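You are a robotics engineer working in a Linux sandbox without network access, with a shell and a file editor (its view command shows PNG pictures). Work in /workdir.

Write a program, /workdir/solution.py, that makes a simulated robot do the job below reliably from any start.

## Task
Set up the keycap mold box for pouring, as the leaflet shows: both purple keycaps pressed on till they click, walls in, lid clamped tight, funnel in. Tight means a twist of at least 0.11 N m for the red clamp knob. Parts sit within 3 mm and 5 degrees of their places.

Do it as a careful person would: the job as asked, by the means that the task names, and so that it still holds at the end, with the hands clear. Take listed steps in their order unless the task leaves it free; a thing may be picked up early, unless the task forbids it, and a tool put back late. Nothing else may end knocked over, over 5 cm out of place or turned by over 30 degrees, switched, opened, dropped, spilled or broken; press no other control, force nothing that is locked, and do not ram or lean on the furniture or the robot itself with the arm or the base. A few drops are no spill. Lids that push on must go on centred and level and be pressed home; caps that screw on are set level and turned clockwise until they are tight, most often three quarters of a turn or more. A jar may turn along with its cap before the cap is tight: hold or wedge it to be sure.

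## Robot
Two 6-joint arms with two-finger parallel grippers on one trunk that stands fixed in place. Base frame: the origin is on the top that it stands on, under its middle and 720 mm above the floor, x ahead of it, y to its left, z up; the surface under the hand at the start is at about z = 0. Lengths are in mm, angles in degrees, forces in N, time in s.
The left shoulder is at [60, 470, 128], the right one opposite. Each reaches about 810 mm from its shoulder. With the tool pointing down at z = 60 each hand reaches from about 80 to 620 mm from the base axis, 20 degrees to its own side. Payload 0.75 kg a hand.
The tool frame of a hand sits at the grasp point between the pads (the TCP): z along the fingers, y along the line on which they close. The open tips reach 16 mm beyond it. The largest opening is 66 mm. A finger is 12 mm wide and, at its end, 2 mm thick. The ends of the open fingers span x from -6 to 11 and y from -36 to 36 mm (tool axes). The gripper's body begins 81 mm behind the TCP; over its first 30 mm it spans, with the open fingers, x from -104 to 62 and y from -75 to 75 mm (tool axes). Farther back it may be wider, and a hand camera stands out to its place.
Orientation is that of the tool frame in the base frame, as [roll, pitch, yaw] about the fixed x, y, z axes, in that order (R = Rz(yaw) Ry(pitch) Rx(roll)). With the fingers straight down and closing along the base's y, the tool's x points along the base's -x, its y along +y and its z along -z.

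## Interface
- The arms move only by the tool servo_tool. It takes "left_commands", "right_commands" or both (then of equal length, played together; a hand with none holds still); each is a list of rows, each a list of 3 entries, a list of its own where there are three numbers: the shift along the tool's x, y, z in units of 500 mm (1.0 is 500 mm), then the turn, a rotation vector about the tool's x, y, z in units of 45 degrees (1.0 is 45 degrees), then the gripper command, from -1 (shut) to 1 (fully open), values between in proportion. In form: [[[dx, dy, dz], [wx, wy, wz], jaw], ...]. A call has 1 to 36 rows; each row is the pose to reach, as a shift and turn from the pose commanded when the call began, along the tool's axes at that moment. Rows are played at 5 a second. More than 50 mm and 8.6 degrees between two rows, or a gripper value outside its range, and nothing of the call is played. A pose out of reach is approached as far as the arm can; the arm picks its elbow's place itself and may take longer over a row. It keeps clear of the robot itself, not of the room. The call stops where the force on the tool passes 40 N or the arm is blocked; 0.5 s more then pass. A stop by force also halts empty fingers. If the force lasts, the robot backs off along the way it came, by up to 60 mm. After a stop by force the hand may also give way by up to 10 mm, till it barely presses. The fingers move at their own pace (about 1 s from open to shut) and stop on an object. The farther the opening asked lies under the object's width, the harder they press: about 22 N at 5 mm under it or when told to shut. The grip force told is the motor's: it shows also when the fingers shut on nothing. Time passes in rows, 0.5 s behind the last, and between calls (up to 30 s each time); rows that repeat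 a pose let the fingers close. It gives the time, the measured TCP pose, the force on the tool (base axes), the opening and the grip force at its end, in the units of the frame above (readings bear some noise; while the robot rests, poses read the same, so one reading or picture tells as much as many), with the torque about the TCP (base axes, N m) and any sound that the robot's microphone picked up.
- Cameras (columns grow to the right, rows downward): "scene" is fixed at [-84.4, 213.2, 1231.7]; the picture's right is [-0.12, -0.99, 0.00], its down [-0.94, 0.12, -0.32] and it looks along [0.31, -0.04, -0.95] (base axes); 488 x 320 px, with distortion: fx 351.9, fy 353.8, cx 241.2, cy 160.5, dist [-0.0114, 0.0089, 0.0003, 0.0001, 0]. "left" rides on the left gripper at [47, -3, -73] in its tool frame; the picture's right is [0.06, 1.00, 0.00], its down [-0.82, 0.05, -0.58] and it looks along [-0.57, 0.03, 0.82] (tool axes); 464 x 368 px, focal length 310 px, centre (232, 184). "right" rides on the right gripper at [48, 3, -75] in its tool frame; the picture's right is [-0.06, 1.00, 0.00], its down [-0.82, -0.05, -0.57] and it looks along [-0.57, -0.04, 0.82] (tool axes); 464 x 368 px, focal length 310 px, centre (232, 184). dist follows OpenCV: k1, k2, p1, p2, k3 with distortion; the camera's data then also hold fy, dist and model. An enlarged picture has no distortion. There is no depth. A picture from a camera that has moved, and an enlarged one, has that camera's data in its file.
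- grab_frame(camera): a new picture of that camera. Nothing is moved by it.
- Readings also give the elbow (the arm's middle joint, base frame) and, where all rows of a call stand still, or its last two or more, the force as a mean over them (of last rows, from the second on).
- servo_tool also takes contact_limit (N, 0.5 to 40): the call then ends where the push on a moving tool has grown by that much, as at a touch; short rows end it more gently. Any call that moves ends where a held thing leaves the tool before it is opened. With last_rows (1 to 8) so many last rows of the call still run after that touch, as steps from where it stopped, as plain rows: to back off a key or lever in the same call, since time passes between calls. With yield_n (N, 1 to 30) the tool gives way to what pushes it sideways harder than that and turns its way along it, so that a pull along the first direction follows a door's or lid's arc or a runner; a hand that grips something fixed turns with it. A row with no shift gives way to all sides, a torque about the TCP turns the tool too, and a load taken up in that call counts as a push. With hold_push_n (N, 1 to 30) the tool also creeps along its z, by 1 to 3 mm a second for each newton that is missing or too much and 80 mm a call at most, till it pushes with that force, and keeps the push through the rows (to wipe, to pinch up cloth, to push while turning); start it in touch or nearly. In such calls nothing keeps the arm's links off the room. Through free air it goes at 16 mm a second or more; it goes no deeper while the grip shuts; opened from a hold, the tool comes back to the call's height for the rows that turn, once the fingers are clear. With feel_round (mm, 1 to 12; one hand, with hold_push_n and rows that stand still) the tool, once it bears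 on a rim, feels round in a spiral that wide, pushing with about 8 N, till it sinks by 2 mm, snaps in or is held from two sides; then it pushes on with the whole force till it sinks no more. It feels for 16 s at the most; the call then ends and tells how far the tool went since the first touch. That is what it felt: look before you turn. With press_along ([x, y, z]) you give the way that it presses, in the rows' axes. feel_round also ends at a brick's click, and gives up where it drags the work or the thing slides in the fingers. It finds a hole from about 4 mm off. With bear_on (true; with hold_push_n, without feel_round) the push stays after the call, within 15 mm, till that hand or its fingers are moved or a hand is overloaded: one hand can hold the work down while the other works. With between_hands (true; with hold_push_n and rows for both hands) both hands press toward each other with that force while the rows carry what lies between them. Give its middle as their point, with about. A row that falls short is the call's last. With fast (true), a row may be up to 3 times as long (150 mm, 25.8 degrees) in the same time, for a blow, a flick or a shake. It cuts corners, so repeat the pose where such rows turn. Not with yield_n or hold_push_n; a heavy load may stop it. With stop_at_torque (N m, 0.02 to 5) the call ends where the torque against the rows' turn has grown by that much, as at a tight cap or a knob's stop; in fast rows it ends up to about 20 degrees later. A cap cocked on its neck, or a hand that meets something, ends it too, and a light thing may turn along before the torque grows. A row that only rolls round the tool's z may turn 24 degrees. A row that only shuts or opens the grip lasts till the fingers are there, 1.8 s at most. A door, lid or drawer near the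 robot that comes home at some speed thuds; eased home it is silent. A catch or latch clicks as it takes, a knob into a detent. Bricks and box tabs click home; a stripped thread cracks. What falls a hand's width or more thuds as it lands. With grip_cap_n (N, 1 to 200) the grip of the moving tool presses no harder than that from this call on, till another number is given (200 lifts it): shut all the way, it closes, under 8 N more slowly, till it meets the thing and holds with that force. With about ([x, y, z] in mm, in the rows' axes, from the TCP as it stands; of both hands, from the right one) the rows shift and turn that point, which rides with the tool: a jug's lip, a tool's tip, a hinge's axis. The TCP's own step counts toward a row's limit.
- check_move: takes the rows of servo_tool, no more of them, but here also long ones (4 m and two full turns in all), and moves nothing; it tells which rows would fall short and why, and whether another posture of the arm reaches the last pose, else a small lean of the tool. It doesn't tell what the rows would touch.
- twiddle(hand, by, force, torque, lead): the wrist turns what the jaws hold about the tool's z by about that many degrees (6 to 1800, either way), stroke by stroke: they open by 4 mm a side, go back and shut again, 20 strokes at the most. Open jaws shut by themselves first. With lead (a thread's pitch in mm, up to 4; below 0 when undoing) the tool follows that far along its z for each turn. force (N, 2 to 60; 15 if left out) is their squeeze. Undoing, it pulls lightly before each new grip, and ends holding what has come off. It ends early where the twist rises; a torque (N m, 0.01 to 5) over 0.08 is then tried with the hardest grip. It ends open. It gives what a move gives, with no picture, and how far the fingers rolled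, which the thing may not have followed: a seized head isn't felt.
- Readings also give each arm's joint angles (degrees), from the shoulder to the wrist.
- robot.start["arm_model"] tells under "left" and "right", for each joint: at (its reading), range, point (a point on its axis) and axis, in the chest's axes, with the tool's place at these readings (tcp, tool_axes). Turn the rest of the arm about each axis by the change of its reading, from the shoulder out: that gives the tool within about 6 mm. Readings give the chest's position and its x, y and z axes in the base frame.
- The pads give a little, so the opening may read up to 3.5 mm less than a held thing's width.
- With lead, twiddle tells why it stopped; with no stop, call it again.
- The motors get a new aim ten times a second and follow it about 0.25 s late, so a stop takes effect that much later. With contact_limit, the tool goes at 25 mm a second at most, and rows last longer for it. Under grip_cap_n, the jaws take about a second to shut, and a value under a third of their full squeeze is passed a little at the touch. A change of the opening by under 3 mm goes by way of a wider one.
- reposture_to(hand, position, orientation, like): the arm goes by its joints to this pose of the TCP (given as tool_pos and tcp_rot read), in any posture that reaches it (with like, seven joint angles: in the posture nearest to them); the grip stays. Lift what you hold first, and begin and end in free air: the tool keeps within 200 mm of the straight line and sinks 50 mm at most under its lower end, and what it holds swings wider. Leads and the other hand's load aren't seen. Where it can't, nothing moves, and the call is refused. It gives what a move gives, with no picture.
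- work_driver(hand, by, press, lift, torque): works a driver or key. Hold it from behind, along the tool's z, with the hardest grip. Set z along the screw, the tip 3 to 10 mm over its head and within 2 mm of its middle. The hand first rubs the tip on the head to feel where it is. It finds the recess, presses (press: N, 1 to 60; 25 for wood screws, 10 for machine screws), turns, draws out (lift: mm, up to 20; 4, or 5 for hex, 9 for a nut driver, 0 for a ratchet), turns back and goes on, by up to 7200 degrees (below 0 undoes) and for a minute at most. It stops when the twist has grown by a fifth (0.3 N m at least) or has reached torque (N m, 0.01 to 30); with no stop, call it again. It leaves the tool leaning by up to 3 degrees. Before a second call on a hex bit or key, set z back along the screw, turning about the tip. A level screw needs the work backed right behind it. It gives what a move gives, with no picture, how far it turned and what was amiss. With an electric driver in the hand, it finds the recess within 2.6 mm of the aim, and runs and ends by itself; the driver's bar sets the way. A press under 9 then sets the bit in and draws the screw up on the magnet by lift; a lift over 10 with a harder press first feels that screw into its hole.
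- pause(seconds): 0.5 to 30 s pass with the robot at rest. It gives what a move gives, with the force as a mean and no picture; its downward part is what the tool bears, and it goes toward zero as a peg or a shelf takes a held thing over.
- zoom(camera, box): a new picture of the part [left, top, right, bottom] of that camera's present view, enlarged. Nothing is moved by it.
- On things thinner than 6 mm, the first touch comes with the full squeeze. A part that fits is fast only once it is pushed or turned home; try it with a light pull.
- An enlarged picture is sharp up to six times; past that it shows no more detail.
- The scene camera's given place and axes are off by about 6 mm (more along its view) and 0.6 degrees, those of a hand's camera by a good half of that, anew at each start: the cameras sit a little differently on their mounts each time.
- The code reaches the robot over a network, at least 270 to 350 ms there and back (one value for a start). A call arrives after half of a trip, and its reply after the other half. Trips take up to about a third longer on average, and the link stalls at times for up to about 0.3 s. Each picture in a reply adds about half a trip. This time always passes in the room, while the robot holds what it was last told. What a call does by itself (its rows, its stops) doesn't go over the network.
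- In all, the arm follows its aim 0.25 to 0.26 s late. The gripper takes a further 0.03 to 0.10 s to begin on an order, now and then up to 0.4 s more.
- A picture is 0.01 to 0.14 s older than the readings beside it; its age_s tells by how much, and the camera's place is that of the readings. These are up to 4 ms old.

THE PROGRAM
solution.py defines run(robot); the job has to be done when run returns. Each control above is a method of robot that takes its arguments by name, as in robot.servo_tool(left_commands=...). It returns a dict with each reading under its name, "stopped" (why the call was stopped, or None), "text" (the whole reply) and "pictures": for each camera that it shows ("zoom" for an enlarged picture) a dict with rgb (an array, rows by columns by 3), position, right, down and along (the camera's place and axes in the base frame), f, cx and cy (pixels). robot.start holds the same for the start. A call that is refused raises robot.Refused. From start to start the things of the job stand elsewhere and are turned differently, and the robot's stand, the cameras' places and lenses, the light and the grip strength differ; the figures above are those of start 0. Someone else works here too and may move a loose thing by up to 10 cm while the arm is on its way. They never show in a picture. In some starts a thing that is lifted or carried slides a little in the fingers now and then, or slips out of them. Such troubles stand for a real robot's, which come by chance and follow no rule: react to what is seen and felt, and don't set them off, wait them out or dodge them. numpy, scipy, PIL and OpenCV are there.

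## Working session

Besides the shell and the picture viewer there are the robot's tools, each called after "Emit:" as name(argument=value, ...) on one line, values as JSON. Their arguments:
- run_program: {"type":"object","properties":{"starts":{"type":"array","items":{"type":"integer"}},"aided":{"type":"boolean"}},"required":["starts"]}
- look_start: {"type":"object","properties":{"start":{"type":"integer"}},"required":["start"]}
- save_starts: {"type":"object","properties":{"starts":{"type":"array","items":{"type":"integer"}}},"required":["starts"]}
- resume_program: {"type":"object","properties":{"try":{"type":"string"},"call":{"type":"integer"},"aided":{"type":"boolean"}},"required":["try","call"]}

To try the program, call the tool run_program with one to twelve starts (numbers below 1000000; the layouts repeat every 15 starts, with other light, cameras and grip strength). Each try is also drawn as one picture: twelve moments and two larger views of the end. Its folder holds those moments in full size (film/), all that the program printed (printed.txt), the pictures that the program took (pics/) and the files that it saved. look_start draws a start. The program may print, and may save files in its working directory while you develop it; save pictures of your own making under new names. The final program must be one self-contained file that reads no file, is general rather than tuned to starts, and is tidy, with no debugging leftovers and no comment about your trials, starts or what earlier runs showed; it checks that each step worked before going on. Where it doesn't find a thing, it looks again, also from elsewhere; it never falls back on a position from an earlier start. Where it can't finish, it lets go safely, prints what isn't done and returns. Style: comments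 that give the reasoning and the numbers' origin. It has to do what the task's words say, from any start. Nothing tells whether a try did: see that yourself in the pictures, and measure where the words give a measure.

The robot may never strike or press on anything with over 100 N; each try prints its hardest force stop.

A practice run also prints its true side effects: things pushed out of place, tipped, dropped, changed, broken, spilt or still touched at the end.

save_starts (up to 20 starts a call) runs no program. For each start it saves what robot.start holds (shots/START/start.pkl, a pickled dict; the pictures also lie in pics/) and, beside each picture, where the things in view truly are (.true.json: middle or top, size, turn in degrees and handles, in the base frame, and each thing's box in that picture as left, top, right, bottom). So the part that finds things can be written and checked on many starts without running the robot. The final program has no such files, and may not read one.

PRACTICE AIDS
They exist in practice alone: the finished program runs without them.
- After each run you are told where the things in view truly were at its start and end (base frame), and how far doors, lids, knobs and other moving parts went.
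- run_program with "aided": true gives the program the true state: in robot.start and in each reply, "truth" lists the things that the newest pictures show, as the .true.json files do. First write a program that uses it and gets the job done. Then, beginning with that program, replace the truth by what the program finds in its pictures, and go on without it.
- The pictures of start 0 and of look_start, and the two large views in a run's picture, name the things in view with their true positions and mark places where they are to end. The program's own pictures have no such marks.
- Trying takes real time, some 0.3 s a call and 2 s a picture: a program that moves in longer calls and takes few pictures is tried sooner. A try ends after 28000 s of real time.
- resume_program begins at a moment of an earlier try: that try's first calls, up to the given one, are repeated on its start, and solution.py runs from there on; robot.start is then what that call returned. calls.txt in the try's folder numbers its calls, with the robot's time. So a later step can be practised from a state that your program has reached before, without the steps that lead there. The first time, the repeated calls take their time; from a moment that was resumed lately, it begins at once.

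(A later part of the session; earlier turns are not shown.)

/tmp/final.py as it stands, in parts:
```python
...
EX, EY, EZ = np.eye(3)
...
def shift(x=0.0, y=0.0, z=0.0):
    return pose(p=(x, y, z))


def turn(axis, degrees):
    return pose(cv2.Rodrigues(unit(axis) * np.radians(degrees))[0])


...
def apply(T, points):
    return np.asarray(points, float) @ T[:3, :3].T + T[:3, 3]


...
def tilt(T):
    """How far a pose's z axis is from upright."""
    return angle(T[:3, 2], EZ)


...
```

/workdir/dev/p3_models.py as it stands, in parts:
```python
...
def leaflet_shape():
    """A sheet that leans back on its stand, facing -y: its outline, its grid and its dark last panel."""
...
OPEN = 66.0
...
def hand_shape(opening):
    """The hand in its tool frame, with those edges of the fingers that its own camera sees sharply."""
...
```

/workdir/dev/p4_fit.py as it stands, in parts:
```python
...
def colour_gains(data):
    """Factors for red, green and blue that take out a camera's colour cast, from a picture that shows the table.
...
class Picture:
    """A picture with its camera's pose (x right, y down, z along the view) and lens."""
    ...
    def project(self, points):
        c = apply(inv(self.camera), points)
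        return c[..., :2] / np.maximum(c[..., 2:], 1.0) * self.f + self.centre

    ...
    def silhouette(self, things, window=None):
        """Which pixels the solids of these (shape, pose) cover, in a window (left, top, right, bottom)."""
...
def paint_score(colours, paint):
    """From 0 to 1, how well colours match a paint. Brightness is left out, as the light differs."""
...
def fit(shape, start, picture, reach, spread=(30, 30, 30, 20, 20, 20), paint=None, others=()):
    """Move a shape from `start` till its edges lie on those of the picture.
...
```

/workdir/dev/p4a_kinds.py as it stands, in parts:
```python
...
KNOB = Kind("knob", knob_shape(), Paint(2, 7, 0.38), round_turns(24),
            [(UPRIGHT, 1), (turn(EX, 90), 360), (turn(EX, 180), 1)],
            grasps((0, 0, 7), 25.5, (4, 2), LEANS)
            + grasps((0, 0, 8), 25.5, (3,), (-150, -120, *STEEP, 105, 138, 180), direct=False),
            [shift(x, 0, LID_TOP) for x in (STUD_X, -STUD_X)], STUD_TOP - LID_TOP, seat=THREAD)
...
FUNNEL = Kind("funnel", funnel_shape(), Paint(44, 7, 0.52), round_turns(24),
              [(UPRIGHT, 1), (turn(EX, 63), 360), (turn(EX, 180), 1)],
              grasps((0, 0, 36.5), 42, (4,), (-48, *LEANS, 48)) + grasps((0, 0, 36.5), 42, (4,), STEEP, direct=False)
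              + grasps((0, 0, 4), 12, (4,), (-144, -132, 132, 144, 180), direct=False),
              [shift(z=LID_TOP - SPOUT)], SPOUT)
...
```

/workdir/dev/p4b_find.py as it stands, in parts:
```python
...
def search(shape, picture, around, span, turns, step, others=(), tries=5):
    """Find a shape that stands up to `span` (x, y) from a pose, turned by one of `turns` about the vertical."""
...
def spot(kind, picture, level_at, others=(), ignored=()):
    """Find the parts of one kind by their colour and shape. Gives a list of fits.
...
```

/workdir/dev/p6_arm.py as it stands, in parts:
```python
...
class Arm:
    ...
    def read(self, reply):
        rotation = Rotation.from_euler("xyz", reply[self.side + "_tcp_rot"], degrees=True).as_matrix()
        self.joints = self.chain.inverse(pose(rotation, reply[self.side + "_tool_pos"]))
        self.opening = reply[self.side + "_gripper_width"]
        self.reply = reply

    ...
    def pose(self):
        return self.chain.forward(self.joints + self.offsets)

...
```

```bash
cd /workdir/dev; cat p7_bench.py; cat rec.py | head -70; ls ../runs/036_start4011 | head -20; ls ../runs/036_start4011/pics | head -5
```

```text
# ======================================================================================
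# The bench: what stands where, and moving the arms clear of it
# ======================================================================================

WORK_AREA = np.array([[-20, -420], [600, 640]])     # the table top between the arms, as far as they reach
CLEAR_HEIGHT = 90.0                                 # above the studs and above everything that lies about


class Thing:
    """Something on the bench or in the fingers. Its anchor is its pose when its height and tilt were best known."""

    def __init__(self, shape, T, kind=None, score=1.0):
        self.shape, self.pose, self.anchor, self.kind, self.score = shape, T, T, kind, score

    @property
    def solid(self):
        return self.shape, self.pose

    @property
    def middle(self):
        return apply(self.pose, self.kind.middle if self.kind else (0, 0, 20))

    @property
    def corners(self):
        return apply(self.pose, self.shape.corners)


# A gauge as an arm saw it: its pose in the tool's frame, and the root of that pose's inverse covariance.
Sighting = collections.namedtuple("Sighting", "arm thing joints seen root")


def in_work_area(point):
    return bool(np.all((point[:2] > WORK_AREA[0]) & (point[:2] < WORK_AREA[1])))


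def far_apart(features, first, count):
    """The indices of up to `count` rows that differ as much as they can, beginning with a given one."""
    chosen = [int(first)]
    while len(chosen) < min(count, len(features)):
        chosen.append(int(np.argmax(np.linalg.norm(features[:, None] - features[chosen], axis=2).min(1))))
    return chosen


def scene_picture(robot):
    """The scene camera's view of the work area, put together from tiles enlarged three times."""
    whole = robot.grab_frame(camera="scene")["pictures"]["scene"]
    coarse = Picture(whole)
    outline = coarse.project([(x, y, z) for x in WORK_AREA[:, 0] for y in WORK_AREA[:, 1] for z in (0, 100)]
                             + [(520, 500, 270)])
    low, high = np.clip([outline.min(0), outline.max(0)], 0, coarse.size - 1).astype(int)
    tile, size = coarse.size / 3, tuple(int(n) for n in 3 * (high - low))
    centre = 3 * (np.array([whole["cx"], whole["cy"]]) - low)
    plain = cv2.resize(coarse.rgb[low[1]:high[1], low[0]:high[0]], size).astype(np.float32)
    canvas = plain.copy()
    counts = np.ceil((high - low) / tile - 0.05).astype(int)
    for corner in itertools.product(*(np.linspace(low[a], max(high[a] - tile[a], low[a]), counts[a]) for a in (0, 1))):
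        corner = np.minimum(corner, coarse.size - tile)
        part = robot.zoom(camera="scene", box=np.r_[corner, corner + tile].tolist())["pictures"]["zoom"]
        ratio = 3 * whole["f"] / part["f"]
        warp = np.c_[ratio * np.eye(2), centre - 0.5 - ratio * (np.array([part["cx"], part["cy"]]) - 0.5)]
        image = cv2.warpAffine(part["rgb"][:, :, :3], warp, size,
                               flags=cv2.INTER_CUBIC, borderMode=cv2.BORDER_REPLICATE)
        covered = cv2.dilate(cv2.warpAffine(np.ones(part["rgb"].shape[:2], np.uint8), warp, size), np.ones((7, 7))) > 0
        # Each tile has its own exposure; the plain picture gives a common one.
        canvas[covered] = image[covered] * np.median((plain[covered].sum(1) + 1) / (image[covered].sum(1) + 1.0))
    joined = dict(whole, rgb=np.clip(canvas, 0, 255).astype(np.uint8), f=3 * whole["f"], cx=centre[0], cy=centre[1])
    return Picture(joined, gains=colour_gains(whole))


def parking(arm, height=300, reach=190, outward=55):
    """A pose of the hand, drawn in over its own side."""
    x, y, _ = arm.chain.shoulder
    return shift(x, y, height) @ turn(EZ, outward * np.sign(y)) @ shift(x=reach) @ turn(EY, 180)


def parkings(arm, eye):
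    """One pose after another in which an arm hides the least from the scene camera.

    That camera may stand behind the arm. What one pose hides counts more for the next, so that all gets seen.
    """
    poses = [parking(arm, *where) for where in itertools.product((300, 360), (190, 260, 335), (55, 30, 80, 105, 130))]
    poses = [T for T in poses if arm.room(T) > 0]
    # Points where the kit and the leaflet may be. For each centimetre of its detour, a pose has to show one more.
    points = np.array([*itertools.product(range(60, 441, 20), range(-250, 471, 20), [10]),
                       *((450 + z / 2, y, z) for y in range(250, 751, 50) for z in range(10, 270, 50))])
    hidden = np.array([arm.chain.bulk(arm.solve(T)).hides(points, eye) for T in poses])
    weights = np.ones(len(points))
    detours = np.array([apart(T, parking(arm))[0] / 10 for T in poses])
    while True:
        best = np.argmin(hidden @ weights + detours)
        weights += 4 * hidden[best]
        yield poses[best]


class Bench:
    def __init__(self, robot):
        self.robot = robot
        self.arms = [Arm(robot, side) for side in ("left", "right")]
        eye = np.array(robot.start["pictures"]["scene"]["position"])
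        self.parkings = {arm: parkings(arm, eye) for arm in self.arms}
        self.trunk = Thing(trunk_shape(), np.eye(4))
        self.leaflet = self.board = self.mold = None        # the mold is the base with all that is on it
        self.loose = []
        self.fitted = []                    # (kind, place) of the parts on the mold
        self.mirages = []                   # the parts that the scene camera showed and a hand's did not
        self.scene_error = np.eye(4)

    # ---------------------------------------------------------------- room to move

    def things(self, without=None):
        return [thing for thing in [self.trunk, self.leaflet, self.board, self.mold] + self.loose
                if thing is not None and thing is not without]

    def clearance(self, T, opening, without=None, load=None):
        """How far (up to 40 mm) the hand at a pose, with what it carries, is from everything."""
        near = apply(T, finger_points(round(opening)))
        if load is not None:
            near = np.vstack([near, apply(T, load.corners)])
        body = apply(T, BODY_POINTS)
        things = self.things(without)
        corners = apply(inv(T), np.vstack([thing.corners for thing in things]))
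        gap = min(near[:, 2].min(), body[:, 2].min() - 2, hand_shape(round(opening)).distance(corners))
        for thing in things:
            back = inv(thing.pose)
            # The body's points are 15 mm apart, and the leaflet's place is known only roughly.
            spare = 15 if thing is self.leaflet else 0
            gap = min(gap, thing.shape.distance(apply(back, near), 40 + spare) - spare,
                      thing.shape.distance(apply(back, body), 46 + spare) - 6 - spare)
        return gap

    def inside_board(self, points):
        """How far points are inside the board's outline; below zero they are over the table."""
        return np.min(BOARD_HALF - np.abs(apply(inv(self.board.pose), points)[..., :2]), axis=-1)

    def ground(self, point):
        """The height of what lies under a point: the table, the board or the mold."""
        heights = np.arange(0, 75, 0.5)
        column = apply(inv(self.mold.pose), np.c_[np.tile(point[:2], (len(heights), 1)), heights])
        return max((heights * (self.mold.shape.gaps(column) < 0.2)).max(), BOARD_TOP * (self.inside_board(point) > 0))

    def on_rails(self, thing):
        return thing.kind is LID and norm(apply(inv(self.board.pose), thing.middle)[:2] - RAILS) < 40

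    def height(self, thing):
        """How far a thing seems to float above the table or the board."""
        corners = thing.corners
        points = np.vstack([a + (corners - a) * share for a in corners[:8] for share in np.linspace(0.1, 1, 10)])
        return (points[:, 2] - BOARD_TOP * (self.inside_board(points) > 0)).min() - thing.shape.corners[:, 2].min()

    def travel(self, arm, T):
        """Bring the hand to a pose above the things, lifting the arm on the way as far as it needs."""
        start, goal = arm.joints, arm.solve(T)
        count = int(np.ceil(max(np.abs(goal - start).max() / 7, apart(arm.pose, T)[0] / 36, 1)))
        best = None
        for lift in (0, 4, 8, 14, 22, 32):
            raised = np.array([0, -lift, 0, 0, lift * (max(start[4], goal[4]) + lift < 120), 0])
            steps = int(np.ceil(lift / 4))
            path = [*np.linspace(start, start + raised, steps + 1),
                    *np.linspace(start + raised, goal + raised, count + 1)[1:],
                    *np.linspace(goal + raised, goal, steps + 1)[1:]]
            poses = [arm.chain.forward(q + arm.offsets) for q in path]
            gaps = [min(self.clearance(P, arm.jaw, load=arm.load), P[2, 3] - 60) for P in poses]
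            margin = min(gaps) - min(gaps[0] - 2, gaps[-1] - 2, 20)
            if best is None or margin > best[0]:
                best = margin, path
            if margin > 0:
                break
        if best[0] < 0: note("tight travel", best[0])
        arm.follow(best[1][1:])
        if apart(arm.pose, T)[0] > 25:
            raise Trouble(f"the {arm.side} arm didn't get where it was sent")

    def park(self, arm, T=None):
        T = parking(arm) if T is None else T
        if apart(arm.pose, T)[0] > 30:
            self.travel(arm, T)

    def use(self, arm):
        """Make room for an arm by parking the other."""
        for other in self.arms:
            if other is not arm:
                self.park(other)

    def viewpoints(self, arm, target, distance):
        """Poses, clear of everything, in which the hand's camera has a point just above the fingertips."""
        sight = arm.mount[:3, :3] @ arm.frame.ray((arm.frame.centre[0], 95))
        leans = (0, 0), (-22, 12), (-22, -12), (18, 0), (-35, 0)
        poses = []
        for yaw, (pitch, roll) in itertools.product(range(0, 360, 30), leans):
            T = turn(EZ, yaw) @ turn(EY, 180 + pitch) @ turn(EX, roll)
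            T = shift(*(target - apply(T, arm.mount[:3, 3] + distance * sight))) @ T
            if arm.room(T) > 2 and T[2, 3] > CLEAR_HEIGHT + TIP_Z and self.clearance(T, OPEN, load=arm.load) > 25:
                poses.append(T)
        return poses

    # ---------------------------------------------------------------- looking

    def overview(self):
        """The scene camera's picture, with both arms out of the way."""
        for arm in self.arms:
            self.park(arm, next(self.parkings[arm]))
        picture = scene_picture(self.robot)
        picture.camera = self.scene_error @ picture.camera
        picture.blockers = [self.trunk.solid] + [(arm.chain.bulk(arm.joints), np.eye(4)) for arm in self.arms]
        return picture

    def views(self, point, count, distance=215):
        """Pictures of a point from up to `count` sides, the steepest first, by the arm that gets round it best."""
        arm, poses = max(((arm, self.viewpoints(arm, point, distance)) for arm in self.arms),
                         key=lambda choice: len(choice[1]))
        eyes = np.array([(T @ arm.mount)[:3, 3] for T in poses])
        for index in far_apart(eyes, eyes[:, 2].argmax(), count) if poses else ():
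            self.use(arm)
            arm.jaw = OPEN if arm.load is None else 0
            self.travel(arm, poses[index])
            yield arm.look()

    def survey(self):
        """Find what the scene camera shows. Its place is only roughly known, so all is 20 mm off at worst."""
        def seek(shape, around, *where):
            """A right fit scores over 0.6 and a wrong one about 0.3. Then the arms are moved for another picture."""
            fits = []
            while len(fits) < 3 and not (fits and best_of(fits).score > 0.55):
                if len(fits) == len(pictures):
                    pictures.append(self.overview())
                found = search(shape, pictures[len(fits)], around, *where)
                fits.append(found._replace(pose=pictures[len(fits)].slide(found.pose, around[2, 3])))
            return Thing(shape, best_of(fits).pose, score=best_of(fits).score)

        pictures = []
        facing = turn(EZ, -90)      # the leaflet and the board stand so that the robot can read them
        self.leaflet = seek(leaflet_shape(), shift(520, 450, 0) @ facing, (130, 230), range(-24, 25, 3), 8)
        self.board = seek(board_shape(), shift(290, 100, 0) @ facing, (130, 230), range(-18, 19, 2), 8)
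        self.board.pose = flat(self.board.pose)
        self.mold = seek(base_shape(), shift(240, 80, 6), (220, 280), range(0, 180, 6), 6)
        self.loose = []
        for picture in itertools.chain(pictures, (self.overview() for _ in range(2 - len(pictures)))):
            for kind in KINDS:
                self.notice(kind, picture)
            show(picture, [t.solid for t in self.things()[1:]], "scene")
            if len(self.loose) >= sum(len(kind.places) for kind in KINDS):
                break
        if all(thing.kind is not LID for thing in self.loose):      # its rails are the first place for a hand to look
            self.loose.append(Thing(LID.shape, self.board.pose @ shift(*RAILS, RAIL_TOP), LID, 0.0))
        note("survey", [round(t.score, 2) for t in self.things()[1:4]], [(t.kind.name, round(t.score, 2), round(tilt(t.pose))) for t in self.loose])

    def locate_board(self, picture):
        """Fit the board anew in a hand's picture. Its racks tell best how the walls in them stand."""
        board = self.board
        found = fit(board.shape, board.pose, picture, 8, (4, 4, 0.5, 0.1, 0.1, 0.6), others=[self.mold.solid])
        board.pose = flat(found.pose)
        for wall, (x, y) in itertools.product(self.loose, RACKS):
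            along, across, _ = apply(inv(board.pose), wall.middle)
            if wall.kind in WALLS and abs(along - x) < 81 and abs(across - y) < 10 and abs(wall.pose[2, 2]) > 0.9:
                wall.pose = board.pose @ shift(along, y, BOARD_TOP)

    def spot_lid(self, picture):
        """The lid is as white as the table, so only its edges tell. It is sought on its rails first."""
        anywhere = ((shift(*picture.on_level(picture.size / 2, BOARD_TOP)), (130, 130)) if picture.arm
                    else (shift(280, 60, BOARD_TOP), (220, 360)))
        for around, *where in ((self.board.pose @ shift(*RAILS, RAIL_TOP), (24, 24), range(-15, 16, 5), 3),
                               (*anywhere, range(0, 180, 5), 6)):
            found = search(LID.shape, picture, around, *where, [self.mold.solid])
            found = found._replace(pose=picture.slide(found.pose, around[2, 3]))
            # The mold's plate and walls are as long as the lid, and so look like it.
            if found.score > 0.6 and found.count > 200 and norm((found.pose - self.mold.pose)[:2, 3]) > 60:
                return [found]
        return []

    def notice(self, kind, picture):
        """Enter the loose parts of one kind that a picture shows, and return them."""
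        def level_at(pixel):
            for level in self.mold.pose[2, 3] + np.array([LID_TOP, LID_LEVEL, PLATE_TOP]):
                if abs(self.ground(picture.on_level(pixel, level + 5)) - level) < 4.5:
                    return level
            return BOARD_TOP / 2

        # The leaflet has pictures of the parts, and parts that are in their places are not loose.
        ignored = [self.leaflet.solid] + [(kind.shape, self.mold.pose @ shift(z=height) @ place)
                                          for other, place in self.fitted if other is kind for height in (0, kind.seat)]
        fits = self.spot_lid(picture) if kind is LID else spot(kind, picture, level_at, [self.mold.solid], ignored)
        close = picture.arm is not None
        seen = [Thing(kind.shape, found.pose, kind, found.score) for found in fits]
        seen = [new for new in seen if new.score > (0.25 if close else 0.12) and in_work_area(new.middle)
                and (close or all(old.kind is not kind or norm(old.middle - new.middle) > 20 for old in self.mirages))]
        self.loose = [old for old in self.loose if old.kind is not kind
                      or all(norm(old.middle - new.middle) > 28 for new in seen)] + seen
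        return seen

    def settle(self, thing, picture, reach):
        """Refine a loose part's pose. A picture tells depth and tilt poorly, so resting on something is preferred."""
        def refined(start, spread):
            return fit(kind.shape, start, picture, reach, spread, kind.paint, [self.mold.solid])

        kind = thing.kind
        free = refined(thing.pose, (6, 6, 6, 12, 12, 12))
        middle = apply(free.pose, kind.middle)
        # The lid on its rails and a wall that stands on the board can only be level.
        level_only = self.on_rails(thing) or (kind in WALLS and tilt(free.pose) < 20
                                              and self.inside_board(thing.corners).min() > 0)
        pixel, choices = picture.project(middle), [] if level_only else [(free.score - 0.1, free)]
        note("  free", round(free.score, 2), free.count, d6(free.pose, thing.pose), "tilt", tilt(free.pose), "z", free.pose[2, 3])
        ground = self.ground(middle)
        levels = {ground} | ({0, BOARD_TOP} if abs(self.inside_board(middle)) < 12 else set())
        for level in [RAIL_TOP] if self.on_rails(thing) else levels:
            found = refined(on_ray(kind, kind.levelled(free.pose), picture, pixel, level), (6, 6, 0.4, 0.2, 0.2, 8))
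            choices.append((found.score + 0.03 * (level == ground), found))
            note("  level", level, round(found.score, 2), d6(found.pose, thing.pose), "z", found.pose[2, 3])
        gap = self.height(Thing(kind.shape, free.pose))
        if abs(gap) < 9 and not level_only:     # it may lean on the board's edge
            start = shift(*(picture.on_level(pixel, middle[2] - gap) - middle)) @ free.pose
            found = refined(start, (6, 6, 0.4, 6, 6, 8))
            choices.append((found.score - 0.07, found))
            note("  leaning", round(found.score, 2), d6(found.pose, thing.pose), "tilt", tilt(found.pose))
        # From some sides a leaning part looks like an upright one, so what was seen before counts a little too.
        up = thing.pose[:3, 2]
        _, best = max(choices, key=lambda choice: choice[0] - 0.04 * (angle(choice[1].pose[:3, 2], up) > 18))
        thing.pose, thing.score = best.pose, best.score

    def locate(self, thing, picture, others=()):
        """Fit the mold or the lid anew in a hand's picture. Tells whether it was found."""
        def slid(T):
            """Pushed about, it keeps its height and tilt, which one picture tells poorly."""
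            attitude = swing(T[:3, 2], thing.anchor[:3, 2]) @ T
            start = pose(attitude[:3, :3], picture.slide(T, thing.anchor[2, 3])[:3, 3])
            return fit(thing.shape, start, picture, 4, (4, 4, 1, 0.4, 0.4, 2), others=others)

        best, free = slid(thing.pose), track(thing.shape, thing.pose, picture, others)
        if free.score > best.score + 0.05:
            best = best_of([best, slid(free.pose)])
        note("  located", round(best.score, 2), best.count, d6(best.pose, thing.pose), "free", round(free.score, 2), d6(free.pose, best.pose) if free.score > best.score + 0.05 else "")
        # A close view of the mold, with under 600 edge points, may fit best at a wrong tilt.
        # On the board's edge it leans by 9 degrees at most.
        credible = thing is not self.mold or (free.count > 600 and tilt(free.pose) < 9)
        if credible and free.score > max(best.score + 0.08, 0.7) and best_of([best, free]) is free:
            best, thing.anchor = free, free.pose
        show(picture, [(thing.shape, best.pose), *others], f"located {best.score:.2f}")
        if best.score > 0.55:
            thing.pose = best.pose
        return best.score > 0.55

    def seek_mold(self):
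        """Find the mold anew after it has been moved. The smallest turn keeps its two ends apart."""
        picture = self.overview()
        found = search(self.mold.shape, picture, self.mold.anchor, (170, 170), range(-90, 90, 6), 6)
        note("mold sought", round(found.score, 2), d6(found.pose, self.mold.pose))
        self.mold.pose = picture.slide(found.pose, self.mold.anchor[2, 3])
        if not any(self.locate(self.mold, picture) for picture in self.views(self.mold.middle, 3)):
            raise Trouble("the mold is not to be seen")

    # ---------------------------------------------------------------- calibrating

    def sightings(self, arm, gauges):
        """See the gauges in postures that differ as much as they can: six of the handier one, two of the other."""
        rounds = [(thing, max((self.viewpoints(arm, thing.middle, distance) for distance in (215, 290)),
                              key=lambda poses: min(len(poses), 24))) for thing in gauges]
        for (thing, poses), count in zip(sorted(rounds, key=lambda one: -min(len(one[1]), 24)), (6, 2)):
            if not poses:
                continue
            joints = np.array([arm.solve(T) for T in poses]) * [1, 1, 1, 2, 2, 0.5]
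            chosen = far_apart(joints, np.argmin(np.abs(joints[:, 3]) + np.abs(joints[:, 5])), count)
            for number, index in enumerate(chosen[:1] + sorted(chosen[1:], key=lambda i: joints[i, 5])):
                self.travel(arm, poses[index])
                picture = arm.look_at(thing.corners, 70 if number < 2 else 12)
                found = fit(thing.shape, track(thing.shape, thing.pose, picture).pose, picture, 2)
                note("  view", arm.side, thing is self.mold, round(found.score, 2), found.count, d6(found.pose, thing.pose))
                show(picture, [(thing.shape, found.pose)], "gauge")
                if found.score > 0.62:
                    # No picture is trusted to better than 0.3 mm and 0.2 degrees.
                    spread = np.linalg.inv(found.weight) + np.diag(np.r_[[0.3] * 3, np.radians([0.2] * 3)] ** 2)
                    thing.pose = found.pose
                    yield Sighting(arm, thing, arm.joints, inv(arm.pose) @ found.pose,
                                   np.linalg.cholesky(np.linalg.inv(spread)).T)

    def solve_offsets(self, sightings):
        """Find the joints' offsets with which all sightings show each gauge at one place, resting where it should.

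        Gives how far each sighting is off, as a multiple of what is to be expected.
        """
        usual = np.array([0.8, 0.6, 0.6, 1.0, 1.0, 3.0])      # degrees, from the task's 2 to 6 at the fingers
        guesses = {one.thing: one.thing.pose for one in sightings}
        levels = [RAIL_TOP if self.on_rails(thing) else T[2, 3] - self.height(thing) for thing, T in guesses.items()]

        def misses(x):
            x = x.reshape(-1, 6)
            for arm, offsets in zip(self.arms, x):
                arm.offsets = offsets.copy()
            for (thing, T), step in zip(guesses.items(), x[2:]):
                thing.pose = nudge(T, step * [1, 1, 1, 0.01, 0.01, 0.01])
            return np.concatenate([root @ difference(arm.chain.forward(q + arm.offsets) @ seen, thing.pose)
                                   for arm, thing, q, seen, root in sightings] + list(x[:2] / usual)
                                  + [[(thing.pose[2, 3] - level) / 0.7 for thing, level in zip(guesses, levels)]])

        start = np.concatenate([arm.offsets for arm in self.arms] + [np.zeros(6 * len(guesses))])
        left = misses(least_squares(misses, start).x)[:6 * len(sightings)]
        return np.sqrt(np.mean(left.reshape(-1, 6) ** 2, axis=1))

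    def calibrate(self):
        """Find the errors of both arms and of the scene camera from pictures of the mold and the lid."""
        gauges = [self.mold] + [thing for thing in self.loose if thing.kind is LID]
        surveyed = {thing: thing.pose for thing in self.things(self.trunk)}
        sightings = []
        for arm in reversed(self.arms):
            self.use(arm)
            for sighting in self.sightings(arm, gauges):
                sightings.append(sighting)
                self.solve_offsets(sightings)
            # A wrong fit, or a gauge that someone has moved, stands out from the rest.
            while sightings and (misfits := self.solve_offsets(sightings)).max() > 3.5:
                note("  dropped", misfits)
                del sightings[misfits.argmax()]
            if sum(one.arm is arm for one in sightings) < 4:
                raise Trouble(f"the {arm.side} arm's pictures don't agree")
            # The gauges' shift tells the scene camera's error for all things, unless they have been moved.
            seen = {one.thing for one in sightings}
            errors = [error for thing in seen if norm(error := (thing.pose - surveyed[thing])[:2, 3]) < 28]
            self.scene_error = shift(*np.mean(errors or [(0, 0)], axis=0))
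            for thing, T in surveyed.items():
                thing.pose = thing.anchor = thing.pose if thing in seen else self.scene_error @ T
            note("calibrated", arm.side, misfits, [a.offsets for a in self.arms], [(t.pose[:3, 3], round(tilt(t.pose), 1)) for t in gauges], errors)

    def get_ready(self):
        """Calibrate the cameras and the arms, and find the things."""
        self.scene_error = np.eye(4)
        for arm in self.arms:
            arm.offsets = np.zeros(6)
            # The black fingers don't show against something dark; the arm is then moved to bare table.
            if not arm.find_mount(arm.look()):
                note("mount doubtful", arm.side)
                self.park(arm)
                arm.find_mount(arm.look())
        self.survey()
        self.calibrate()


import pickle, time, os
LOG = []
class Rec:
    """development recorder"""
    def __init__(s, robot): s._r = robot; s.start = robot.start; s.Refused = robot.Refused; s.truth = {}; s.note(robot.start); s.n = 0
    def note(s, r):
        for a in (r.get('truth') or []): s.truth[(a['name'], a.get('id', tuple(np.round(a['centre'], -1))))] = a
    def __getattr__(s, name):
        f = getattr(s._r, name)
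        def call(**kw):
            r = f(**kw); s.n += 1; s.last = r
            LOG.append(dict(n=s.n, call=name, kw={k: v for k, v in kw.items() if 'commands' not in k}, r={k: v for k, v in r.items() if k != 'pictures'}))
            return r
        return call
def keep(name, obj): pickle.dump(obj, open(name + '.pkl', 'wb'))
def pic_data(p): return dict(rgb=p.rgb, f=p.f, cx=p.centre[0] + .5, cy=p.centre[1] + .5, position=p.eye, right=p.camera[:3, 0], down=p.camera[:3, 1], along=p.camera[:3, 2])
np.set_printoptions(precision=2, suppress=True, linewidth=200)
def tool_at(x, y, z, yaw=0, lean=0): return shift(x, y, z) @ turn(EZ, yaw) @ turn(EY, 180 + lean)
def d6(A, B): return difference(A, B) * [1, 1, 1, 57.3, 57.3, 57.3]
NOTES = []
ROBOT = []
def note(*a):
    with open('notes.txt', 'a') as f: print(ROBOT[0].n if ROBOT else '', *[round(float(x), 2) if isinstance(x, float) else x for x in a], file=f)
SHOWN = []
def show(picture, items, text=''):
    k = len(SHOWN); SHOWN.append(1); im = cv2.resize(picture.rgb, None, fx=1.5, fy=1.5, interpolation=cv2.INTER_CUBIC)
    for j, (shape, T) in enumerate(items):
        pl, px, ac, to, rim, _ = visible_edges(shape, T, picture, [it for i, it in enumerate(items) if i != j])
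        for p in px[::2]: cv2.circle(im, tuple(np.round(((p + 0.5) * 1.5 - 0.5) * 16).astype(int)), 13, [(0, 255, 0), (255, 255, 0), (255, 0, 255), (0, 255, 255)][j % 4], -1, cv2.LINE_AA, 4)
    cv2.putText(im, f'{k} {text}', (4, im.shape[0] - 8), 0, .6, (255, 255, 255), 2)
    cv2.imwrite(f'v{k:03d}.jpg', im[:, :, ::-1]); note(f'v{k:03d}', text)
    keep(f'v{k:03d}', dict(pic=pic_data(picture), items=[T for s, T in items], tool=picture.blockers[0][1] if picture.arm else None, opening=2 * abs(picture.blockers[0][0].edges[0, 1]) if picture.arm else None, text=text))

NAMES = {'keycap': 'keycap', 'long wall': 'long mold', 'short wall': 'short mold', 'lid': 'mold lid', 'knob': 'knob', 'funnel': 'funnel'}
def truth(thing, arm, mold=None, held=None):
    tr = ROBOT[0].last.get('truth')
    if not tr: return
    mid = thing.middle if mold is None else apply(arm.pose, thing.middle if held is None else apply(held, thing.kind.middle))
    c = [a for a in tr if NAMES[thing.kind.name] in a['name']]
    if not c: return
    a = min(c, key=lambda a: norm(mid - a['centre'])); b = [b for b in tr if 'box base' in b['name']]
    if mold is None or not b: return note('    TRUE', a['centre'], a['yaw'], a['tilt'], 'est-true', mid - a['centre'])
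    b = b[0]; rel = apply(turn(EZ, -b['yaw']), np.array(a['centre']) - b['centre']) + [0, 0, 33]
    note('    TRUE rel', rel, 'yaw', a['yaw'] - b['yaw'], 'tilt', a['tilt'], 'base', b['centre'], b['yaw'], b['tilt'], 'est rel', apply(inv(mold.pose), mid))
DUMPS = []
def dump(J):
    DUMPS.append(1)
    if J.mold is None: return
    keep(f'state{len(DUMPS)}', dict(arms=[dict(offsets=a.offsets, mount=a.mount, joints=a.joints) for a in J.arms], leaflet=J.leaflet.pose, board=J.board.pose, mold=J.mold.pose,
        loose=[(t.kind.name, t.pose, t.score) for t in J.loose], fitted=[(k.name, p) for k, p in J.fitted]))
def run(robot):
    robot = Rec(robot); ROBOT.append(robot)
    try: work(robot)
    finally: keep('log', LOG)
calls.txt
film
film.png
log.pkl
notes.txt
pics
printed.txt
solution.py
state1.pkl
state2.pkl
state3.pkl
state4.pkl
state5.pkl
v000.jpg
v000.pkl
v001.jpg
v001.pkl
v002.jpg
v002.pkl
v003.jpg
000_left.json
000_left.png
000_right.json
000_right.png
000_scene.json
```

```bash
cd /workdir/dev; cat lib.py | head -60; grep -n "def look\b" -A32 p6_arm.py; ls ../runs | cut -c1-3 | uniq -c | tail -15
```

```text
import glob
for f in sorted(glob.glob('/workdir/dev/p[0-9]*.py'))+['/workdir/dev/rec.py','/workdir/dev/tools.py']: exec(compile(open(f).read(),f,'exec'))
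def mosaic(k):
    d=pickle.load(open(glob.glob(f'/workdir/runs/0*_start{k}/tiles.pkl')[0],'rb')); t=d['tiles']
    m=dict(t[0][0]); m['rgb']=np.vstack([np.hstack([x['rgb'] for x in row]) for row in t]); return m,d
162:    def look(self, box=None):
163-        """A picture from the hand's camera, or an enlarged one of a part of its view."""
164-        if box is None:
165-            data = self.robot.grab_frame(camera=self.side)["pictures"][self.side]
166-        else:
167-            data = self.robot.zoom(camera=self.side, box=[float(v) for v in box])["pictures"]["zoom"]
168-        # The picture carries the camera's place by the readings, so these are fresh as well.
169-        self.joints = self.chain.inverse(given_camera(data) @ inv(self.given_mount))
170-        picture = Picture(data, self.pose @ self.mount, self.gains)
171-        picture.arm, picture.blockers = self, [(hand_shape(round(min(self.opening, OPEN))), self.pose)]
172-        return picture
173-
174-    def look_at(self, points, margin=20):
175-        """A picture enlarged so far that these points just fill it, four times at the most."""
176-        pixels = np.clip(self.frame.project(apply(inv(self.pose @ self.mount), points)), 0, self.frame.size)
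177-        low, high = pixels.min(0) - margin, pixels.max(0) + margin
178-        half = self.frame.size * np.clip(np.max((high - low) / self.frame.size), 0.25, 1) / 2
179-        middle = np.clip((low + high) / 2, half, self.frame.size - half)
180-        return self.look(np.r_[middle - half, middle + half] if half[0] < 0.45 * self.frame.size[0] else None)
181-
182-    def find_mount(self, picture):
183-        """Find where the camera truly sits on the hand, from a picture of the open fingers. Tells whether surely."""
184-        picture.camera, picture.blockers = self.given_mount, []
185-        starts = [shift(*(self.given_mount[:3, 2] * depth + EY * across))
186-                  for depth in (-10, 0, 10) for across in (-3, 3)]
187-        best = best_of(fit(hand_shape(OPEN), start, picture, 6, (6, 6, 10, 1, 1, 1)) for start in starts)
188-        self.mount = inv(best.pose) @ self.given_mount
189-        note("mount", self.side, round(best.score, 2), d6(self.mount, self.given_mount))
190-        return best.score > 0.8
     12 017
     12 018
      1 019
      4 020
      4 021
     12 022
      4 023
     10 024
      2 025
     12 026
     12 027
     12 028
     12 034
     12 035
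     12 036
```

```bash
cd /workdir; for s in 4006 4009; do echo == $s; awk '/DROPPED knob/{f=1} f' runs/036_start$s/notes.txt | grep -E "close|pick|station|TROUBLE|knob \[" | sed 's/np.float64//g; s/  */ /g' | cut -c1-110 | head -32; done
```

```text
== 4006
320 DROPPED knob [146.32 212.82 0. ]
340 v066 knob [(0.84)]
344 v067 close 0.91
344 pick knob left 0.3 score 0.91 lean 0.03 tilt 0.03 height -0.05 [-0.02 -0.06 -0.02 -0.02 -0.02 -4.18]
380 TROUBLE the knob doesn't get into its place
399 v084 knob [(0.54)]
400 v085 knob [(0.63)]
400 TROUBLE no grasp takes the knob to its place
403 v086 knob [(0.72)]
404 v087 knob [(0.55)]
406 v088 knob [(0.68)]
407 v089 knob [(0.61)]
407 TROUBLE no grasp takes the knob to its place
411 v090 knob [(0.63)]
412 v091 knob [(0.63)]
414 v092 knob [(0.67)]
415 v093 knob [(0.58)]
419 v094 close 0.99
419 pick knob left 6.6 score 0.99 lean 2.24 tilt 2.24 height 10.4 [-0.33 0.07 -0.63 -0.33 -2.47 0.23]
455 TROUBLE the knob doesn't get into its place
475 v111 knob [(0.69)]
476 v112 knob [(0.63)]
480 v113 close 0.97
480 pick knob left 1.4 score 0.97 lean 2.0 tilt 2.0 height 10.5 [-0.3 0.46 1.12 -2. 0.2 0.05]
516 TROUBLE the knob doesn't get into its place
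536 v130 knob [(0.46)]
537 v131 knob [(0.64)]
541 v132 close 0.88
541 pick knob left 1.2 score 0.88 lean 8.86 tilt 4.08 height 11.35 [ 0.08 -1.41 2.26 3.83 1.28 0.02]
583 TROUBLE the knob doesn't get into its place
603 v151 knob [(0.68)]
604 v152 knob [(0.54)]
== 4009
300 DROPPED knob [265.6 214.04 0. ]
319 v057 knob [(0.7)]
320 v058 knob [(0.71)]
324 v059 close 0.89
324 pick knob left 1.0 score 0.89 lean 0.81 tilt 0.81 height 6.21 [-1.14 -2.93 5.19 17. -0.62 0.26]
368 TROUBLE the knob doesn't get into its place
387 v080 knob [(0.29)]
388 v081 knob [(0.3)]
392 v082 close 0.91
392 pick knob left 24.9 score 0.91 lean 30.55 tilt 90.07 height 12.05 [-1.27 -0.33 0.8 -0.01 0.05 -3.55]
403 station [205.43 219.43 11.55] 30.0 False
404 TROUBLE the left arm was stopped on its way (stopped in row 10 (left hand): the held thing left the tool; 
426 v089 knob [(0.82)]
430 v090 close 0.94
430 pick knob left 0.4 score 0.94 lean 0.02 tilt 0.02 height -0.04 [-0.32 0.47 0.08 0.01 -0.02 4.55]
466 TROUBLE the knob doesn't get into its place
486 v107 knob [(0.68)]
487 v108 knob [(0.61)]
487 TROUBLE no grasp takes the knob to its place
490 v109 knob [(0.47)]
491 v110 knob [(0.56)]
493 v111 knob []
493 TROUBLE the knob isn't where it was
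496 v112 knob [(0.85)]
500 v113 close 0.99
500 pick knob left 2.3 score 0.99 lean 23.01 tilt 1.05 height 2.94 [-1.45 1.86 3.1 0.62 0.85 -0.02]
```

```bash
cd /workdir/dev; cat > t_flip.py <<'EOF'
exec(open('/workdir/dev/lib.py').read())
import re, sys
def load(f):
    d = pickle.load(open(f, 'rb')); p = Picture(d['pic']); p.arm = True
    if d['tool'] is not None: p.blockers = [(hand_shape(round(min(d['opening'], OPEN))), d['tool'])]
    return d, p
FLIP = shift(z=13.8) @ turn(EX, 180)
rows = []
for run in sorted(glob.glob('/workdir/runs/036_*') + glob.glob('/workdir/runs/028_*') + glob.glob('/workdir/runs/027_*')+ glob.glob('/workdir/runs/026_*')):
    if not os.path.exists(run + '/notes.txt'): continue
    L = open(run + '/notes.txt').read().splitlines()
    for i, l in enumerate(L):
        m = re.search(r'(v\d+) close', l)
        if m and any('pick knob' in x for x in L[i + 1:i + 2]) and os.path.exists(f'{run}/{m[1]}.pkl'):
            d, p = load(f'{run}/{m[1]}.pkl'); T = d['items'][0]
            if 45 < tilt(T) < 135: continue
            if tilt(T) > 135: T = T @ FLIP
            a, b = (fit(KNOB.shape, X, p, 2, (6, 6, 0.4, 0.2, 0.2, 8), KNOB.paint) for X in (T, T @ FLIP))
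            print(run[-14:], m[1], round(tilt(d['items'][0])), '%.2f %d  %.2f %d  diff %.2f' % (a.score, a.count, b.score, b.count, b.score - a.score))
EOF
OMP_NUM_THREADS=1 python3 t_flip.py
```

```text
/026_start1002 v114 0 0.94 246  0.53 351  diff -0.42
/026_start1002 v128 0 0.90 248  0.43 352  diff -0.47
/026_start1004 v118 0 0.95 248  0.52 352  diff -0.43
/026_start1004 v127 0 0.98 252  0.50 357  diff -0.48
/026_start1005 v111 0 0.99 248  0.60 352  diff -0.39
/026_start1005 v123 29 0.94 235  0.66 338  diff -0.28
/026_start1006 v117 0 0.99 246  0.71 350  diff -0.28
/026_start1006 v127 0 0.97 247  0.55 349  diff -0.42
/026_start1007 v096 0 0.99 247  0.58 354  diff -0.41
/026_start1007 v112 0 0.93 247  0.53 352  diff -0.40
/026_start1008 v109 0 0.87 225  0.60 332  diff -0.27
/026_start1008 v119 2 0.99 246  0.57 352  diff -0.42
/026_start1009 v096 0 0.93 221  0.78 331  diff -0.16
/026_start1009 v112 1 0.84 258  0.51 342  diff -0.33
/026_start1010 v091 0 0.93 248  0.51 352  diff -0.42
/026_start1010 v101 13 0.97 249  0.66 354  diff -0.32
/026_start1010 v119 8 0.97 248  0.63 352  diff -0.34
/026_start1011 v089 3 0.98 196  0.78 306  diff -0.20
/026_start1011 v098 0 0.84 246  0.49 351  diff -0.35
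/026_start1012 v104 0 0.98 248  0.58 353  diff -0.41
/026_start1012 v113 0 0.93 248  0.50 351  diff -0.43
/026_start1014 v108 0 0.98 252  0.49 356  diff -0.49
/026_start1014 v119 0 0.97 246  0.61 351  diff -0.36
/028_start2010 v117 0 0.98 247  0.62 351  diff -0.36
/028_start2010 v127 29 0.95 249  0.69 351  diff -0.26
/028_start2013 v105 2 1.00 229  0.72 336  diff -0.28
/028_start2013 v118 2 0.98 245  0.50 352  diff -0.48
/028_start2015 v095 1 0.98 248  0.47 351  diff -0.50
/028_start2015 v105 13 0.98 250  0.55 355  diff -0.42
/028_start2017 v099 0 0.98 246  0.55 352  diff -0.43
/028_start2017 v108 0 0.97 247  0.51 353  diff -0.46
/028_start2018 v091 0 0.98 247  0.53 352  diff -0.45
/028_start2018 v100 1 1.00 162  0.76 272  diff -0.24
/028_start2020 v104 0 0.96 249  0.53 354  diff -0.43
/028_start2020 v117 0 0.93 248  0.54 354  diff -0.40
/028_start2021 v106 0 0.97 247  0.51 351  diff -0.46
/028_start2021 v115 0 0.93 247  0.55 353  diff -0.38
/028_start2022 v110 0 0.93 248  0.53 354  diff -0.40
/028_start2022 v119 0 0.91 247  0.42 351  diff -0.50
/028_start2023 v096 0 0.91 249  0.46 354  diff -0.45
/028_start2023 v105 0 0.87 247  0.56 350  diff -0.30
/028_start2024 v101 0 0.97 249  0.55 353  diff -0.42
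/028_start2024 v110 0 0.99 252  0.52 356  diff -0.47
/036_start4006 v059 0 0.99 246  0.67 352  diff -0.32
/036_start4006 v067 0 0.92 247  0.99 352  diff 0.07
/036_start4006 v094 2 0.90 247  0.63 353  diff -0.27
/036_start4006 v113 2 0.88 248  0.70 354  diff -0.18
/036_start4006 v132 4 0.85 162  0.86 272  diff 0.01
/036_start4006 v153 18 0.84 252  0.59 357  diff -0.24
/036_start4006 v182 2 0.87 247  0.74 350  diff -0.13
/036_start4007 v045 0 0.97 248  0.58 351  diff -0.39
/036_start4007 v058 0 0.98 247  0.62 353  diff -0.36
/036_start4008 v055 2 0.98 247  0.64 353  diff -0.34
/036_start4008 v064 180 0.97 216  1.00 325  diff 0.03
/036_start4008 v073 0 0.88 248  0.43 354  diff -0.45
/036_start4009 v050 0 0.96 222  0.71 330  diff -0.25
/036_start4009 v059 1 0.87 162  0.81 272  diff -0.07
/036_start4009 v090 0 0.94 246  1.00 352  diff 0.06
/036_start4009 v113 1 0.99 256  0.57 342  diff -0.42
/036_start4010 v049 0 0.96 247  0.58 349  diff -0.39
/036_start4010 v057 0 0.97 247  0.54 353  diff -0.44
/036_start4011 v037 0 0.84 225  0.57 334  diff -0.28
/036_start4011 v046 0 0.94 247  0.97 352  diff 0.03
/036_start4014 v052 0 0.99 248  0.62 352  diff -0.37
/036_start4014 v061 0 0.97 248  0.51 352  diff -0.46
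/036_start4015 v050 1 0.99 248  0.64 352  diff -0.35
/036_start4015 v063 0 0.81 252  0.44 357  diff -0.37
/036_start4016 v065 0 0.90 246  0.51 352  diff -0.39
/036_start4016 v073 0 0.90 246  0.47 351  diff -0.43
/036_start4017 v045 0 0.83 249  0.46 354  diff -0.38
/036_start4017 v054 1 0.99 248  0.52 351  diff -0.47
/036_start4018 v071 0 0.95 247  0.48 351  diff -0.47
/036_start4018 v076 0 0.98 247  0.53 353  diff -0.45
/036_start4019 v048 0 0.92 247  0.57 350  diff -0.35
/036_start4019 v060 0 0.96 252  0.44 358  diff -0.52
```

```bash
cd /workdir/dev; grep -n "gains" p6_arm.py; cat > t_fun.py <<'EOF'
exec(open('/workdir/dev/lib.py').read())
import json
run = '/workdir/runs/036_start4011'
def load(f, g):
    d = pickle.load(open(f, 'rb')); p = Picture(d['pic'], None, g); p.arm = True
    if d['tool'] is not None: p.blockers = [(hand_shape(round(min(d['opening'], OPEN))), d['tool'])]
    return d, p
ims = []
for side in ('left', 'right'):
    g = colour_gains(dict(rgb=cv2.imread(f'{run}/pics/000_{side}.png')[:, :, ::-1])); print(side, g)
    for v in (21, 24, 29):
        d, p = load(f'{run}/v{v:03d}.pkl', g)
        f = spot(FUNNEL, p, lambda px: 3.5)
        print(v, p.eye, [(round(x.score, 2), round(tilt(x.pose)), x.pose[:3, 3]) for x in f])
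        m = paint_score(p.smooth, FUNNEL.paint) > 0.5
        im = p.rgb.copy(); im[m] = im[m] // 2 + np.array([0, 0, 127], np.uint8); ims.append(im[:, :, ::-1])
cv2.imwrite('/workdir/pics/sheet.png', np.vstack([np.hstack(ims[:3]), np.hstack(ims[3:])]))
EOF
OMP_NUM_THREADS=1 python3 t_fun.py
```

```text
3:# A joint rests short of its aim: by its sag under the arm's weight, and by its slack against its
31:        self.gains = colour_gains(robot.start["pictures"][side])
91:        """The torque (N m) against a clockwise roll, with the wrist's own friction."""
127:        against friction is taken off, or it would creep on as the fingers work.
170:        picture = Picture(data, self.pose @ self.mount, self.gains)
left [1.03 1.   1.  ]
21 [294.36 326.83 138.54] [(np.float64(0.73), 62, array([243.4 , 224.07,  12.43]))]
24 [295.23 337.54 134.24] [(np.float64(0.67), 63, array([243.35, 224.95,  13.25]))]
29 [317.33 323.67 135.82] [(np.float64(0.75), 62, array([242.64, 223.81,  11.9 ]))]
right [1.04 1.   0.98]
21 [294.36 326.83 138.54] [(np.float64(0.73), 62, array([243.26, 223.84,  12.21]))]
24 [295.23 337.54 134.24] [(np.float64(0.67), 63, array([243.36, 224.95,  13.25]))]
29 [317.33 323.67 135.82] [(np.float64(0.75), 62, array([242.64, 223.81,  11.9 ]))]
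```

View /workdir/pics/sheet.png

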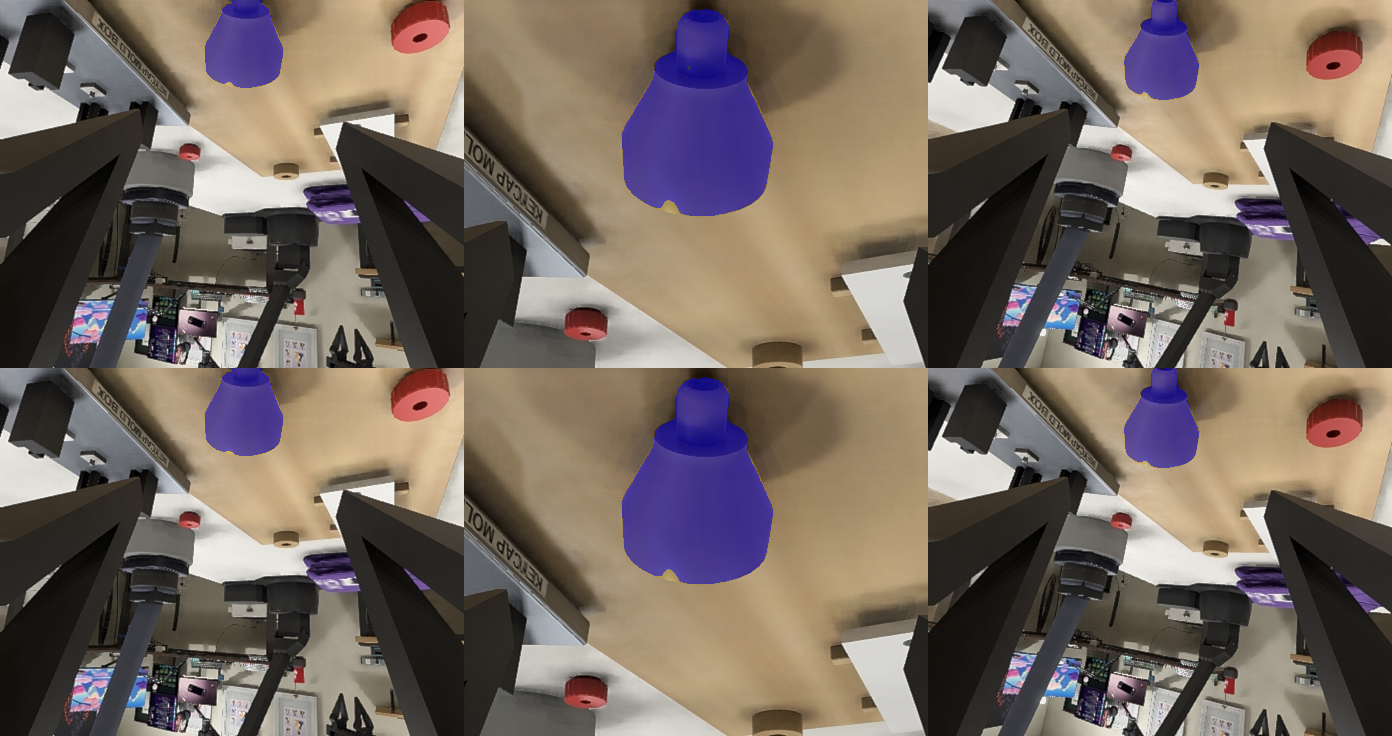

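```bash
cd /workdir/dev; mkdir -p bak8; cp p*.py bak8/; cat > t_fun2.py <<'EOF'
exec(open('/workdir/dev/lib.py').read())
run = '/workdir/runs/036_start4011'
st = pickle.load(open(run + '/state1.pkl', 'rb'))
def new(self, things):
    mask = np.zeros(self.size[::-1], np.uint8)
    for shape, T in things:
        for hull in shape.hulls:
            points = apply(T, hull)
            depth = (points - self.eye) @ self.camera[:3, 2:3] - 5
            front = depth[:, 0] > 0
            a, b, p, q = points[front, None], points[~front], depth[front, None], depth[~front]
            points = np.vstack([points[front], (a + (b - a) * p / (p - q)).reshape(-1, 3)])
            if len(points):
                pixels = np.clip(self.project(points), -3e4, 3e4)
                cv2.fillConvexPoly(mask, cv2.convexHull(np.round(8 * pixels).astype(np.int32)), 1, shift=3)
    return mask > 0
for f in sorted(glob.glob(run + '/v*.pkl')):
    d = pickle.load(open(f, 'rb')); p = Picture(d['pic'])
    if d['tool'] is None: continue
    L = [(leaflet_shape(), st['leaflet'])]; H = [(hand_shape(round(min(d['opening'], OPEN))), d['tool'])]
    print(f[-8:], d['text'][:12], 'leaflet %.2f -> %.2f' % (p.silhouette(L).mean(), new(p, L).mean()), 'hand %.3f -> %.3f' % (p.silhouette(H).mean(), new(p, H).mean()))
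EOF
OMP_NUM_THREADS=1 python3 t_fun2.py | awk 'NR%2==0 || /funnel/'
```

```text
v002.pkl gauge leaflet 0.00 -> 0.00 hand 0.258 -> 0.258
v004.pkl gauge leaflet 0.00 -> 0.00 hand 0.066 -> 0.066
v006.pkl gauge leaflet 0.00 -> 0.00 hand 0.097 -> 0.097
v008.pkl gauge leaflet 0.03 -> 0.03 hand 0.216 -> 0.216
v010.pkl gauge leaflet 0.00 -> 0.00 hand 0.271 -> 0.271
v012.pkl gauge leaflet 0.00 -> 0.00 hand 0.111 -> 0.111
v014.pkl gauge leaflet 0.00 -> 0.00 hand 0.121 -> 0.121
v016.pkl gauge leaflet 0.00 -> 0.00 hand 0.191 -> 0.191
v017.pkl funnel [np.f leaflet 0.00 -> 0.00 hand 0.258 -> 0.258
v018.pkl close 0.98 leaflet 0.00 -> 0.00 hand 0.066 -> 0.066
v020.pkl held 0.89 leaflet 0.21 -> 0.21 hand 0.360 -> 0.360
v021.pkl funnel [] leaflet 1.00 -> 0.00 hand 0.271 -> 0.271
v022.pkl sweep leaflet 0.02 -> 0.02 hand 0.271 -> 0.271
v023.pkl funnel [np.f leaflet 0.00 -> 0.00 hand 0.271 -> 0.271
v024.pkl funnel [] leaflet 0.60 -> 0.00 hand 0.043 -> 0.043
v026.pkl funnel [np.f leaflet 0.00 -> 0.00 hand 0.271 -> 0.271
v027.pkl funnel [] leaflet 0.60 -> 0.00 hand 0.040 -> 0.040
v028.pkl sweep leaflet 0.02 -> 0.02 hand 0.271 -> 0.271
v029.pkl funnel [] leaflet 1.00 -> 0.00 hand 0.271 -> 0.271
v030.pkl located 1.00 leaflet 0.00 -> 0.00 hand 0.271 -> 0.271
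v032.pkl close 1.00 leaflet 0.00 -> 0.00 hand 0.207 -> 0.207
v034.pkl where lost leaflet 0.00 -> 0.00 hand 0.271 -> 0.271
v036.pkl knob [np.flo leaflet 0.00 -> 0.00 hand 0.000 -> 0.000
v038.pkl held 0.87 leaflet 0.00 -> 0.00 hand 0.339 -> 0.339
v040.pkl after leaflet 0.02 -> 0.02 hand 0.271 -> 0.271
v042.pkl after leaflet 0.00 -> 0.00 hand 0.271 -> 0.271
v044.pkl knob [np.flo leaflet 0.00 -> 0.00 hand 0.271 -> 0.271
v046.pkl close 0.93 leaflet 0.00 -> 0.00 hand 0.090 -> 0.090
v048.pkl held 0.80 leaflet 0.06 -> 0.06 hand 0.447 -> 0.447
v050.pkl held 0.79 leaflet 0.05 -> 0.05 hand 0.447 -> 0.447
v052.pkl located 0.75 leaflet 0.07 -> 0.07 hand 0.271 -> 0.271
v054.pkl located 0.86 leaflet 0.02 -> 0.02 hand 0.271 -> 0.271
v056.pkl located 0.77 leaflet 0.00 -> 0.00 hand 0.271 -> 0.271
v058.pkl located 0.86 leaflet 0.02 -> 0.02 hand 0.271 -> 0.271
```

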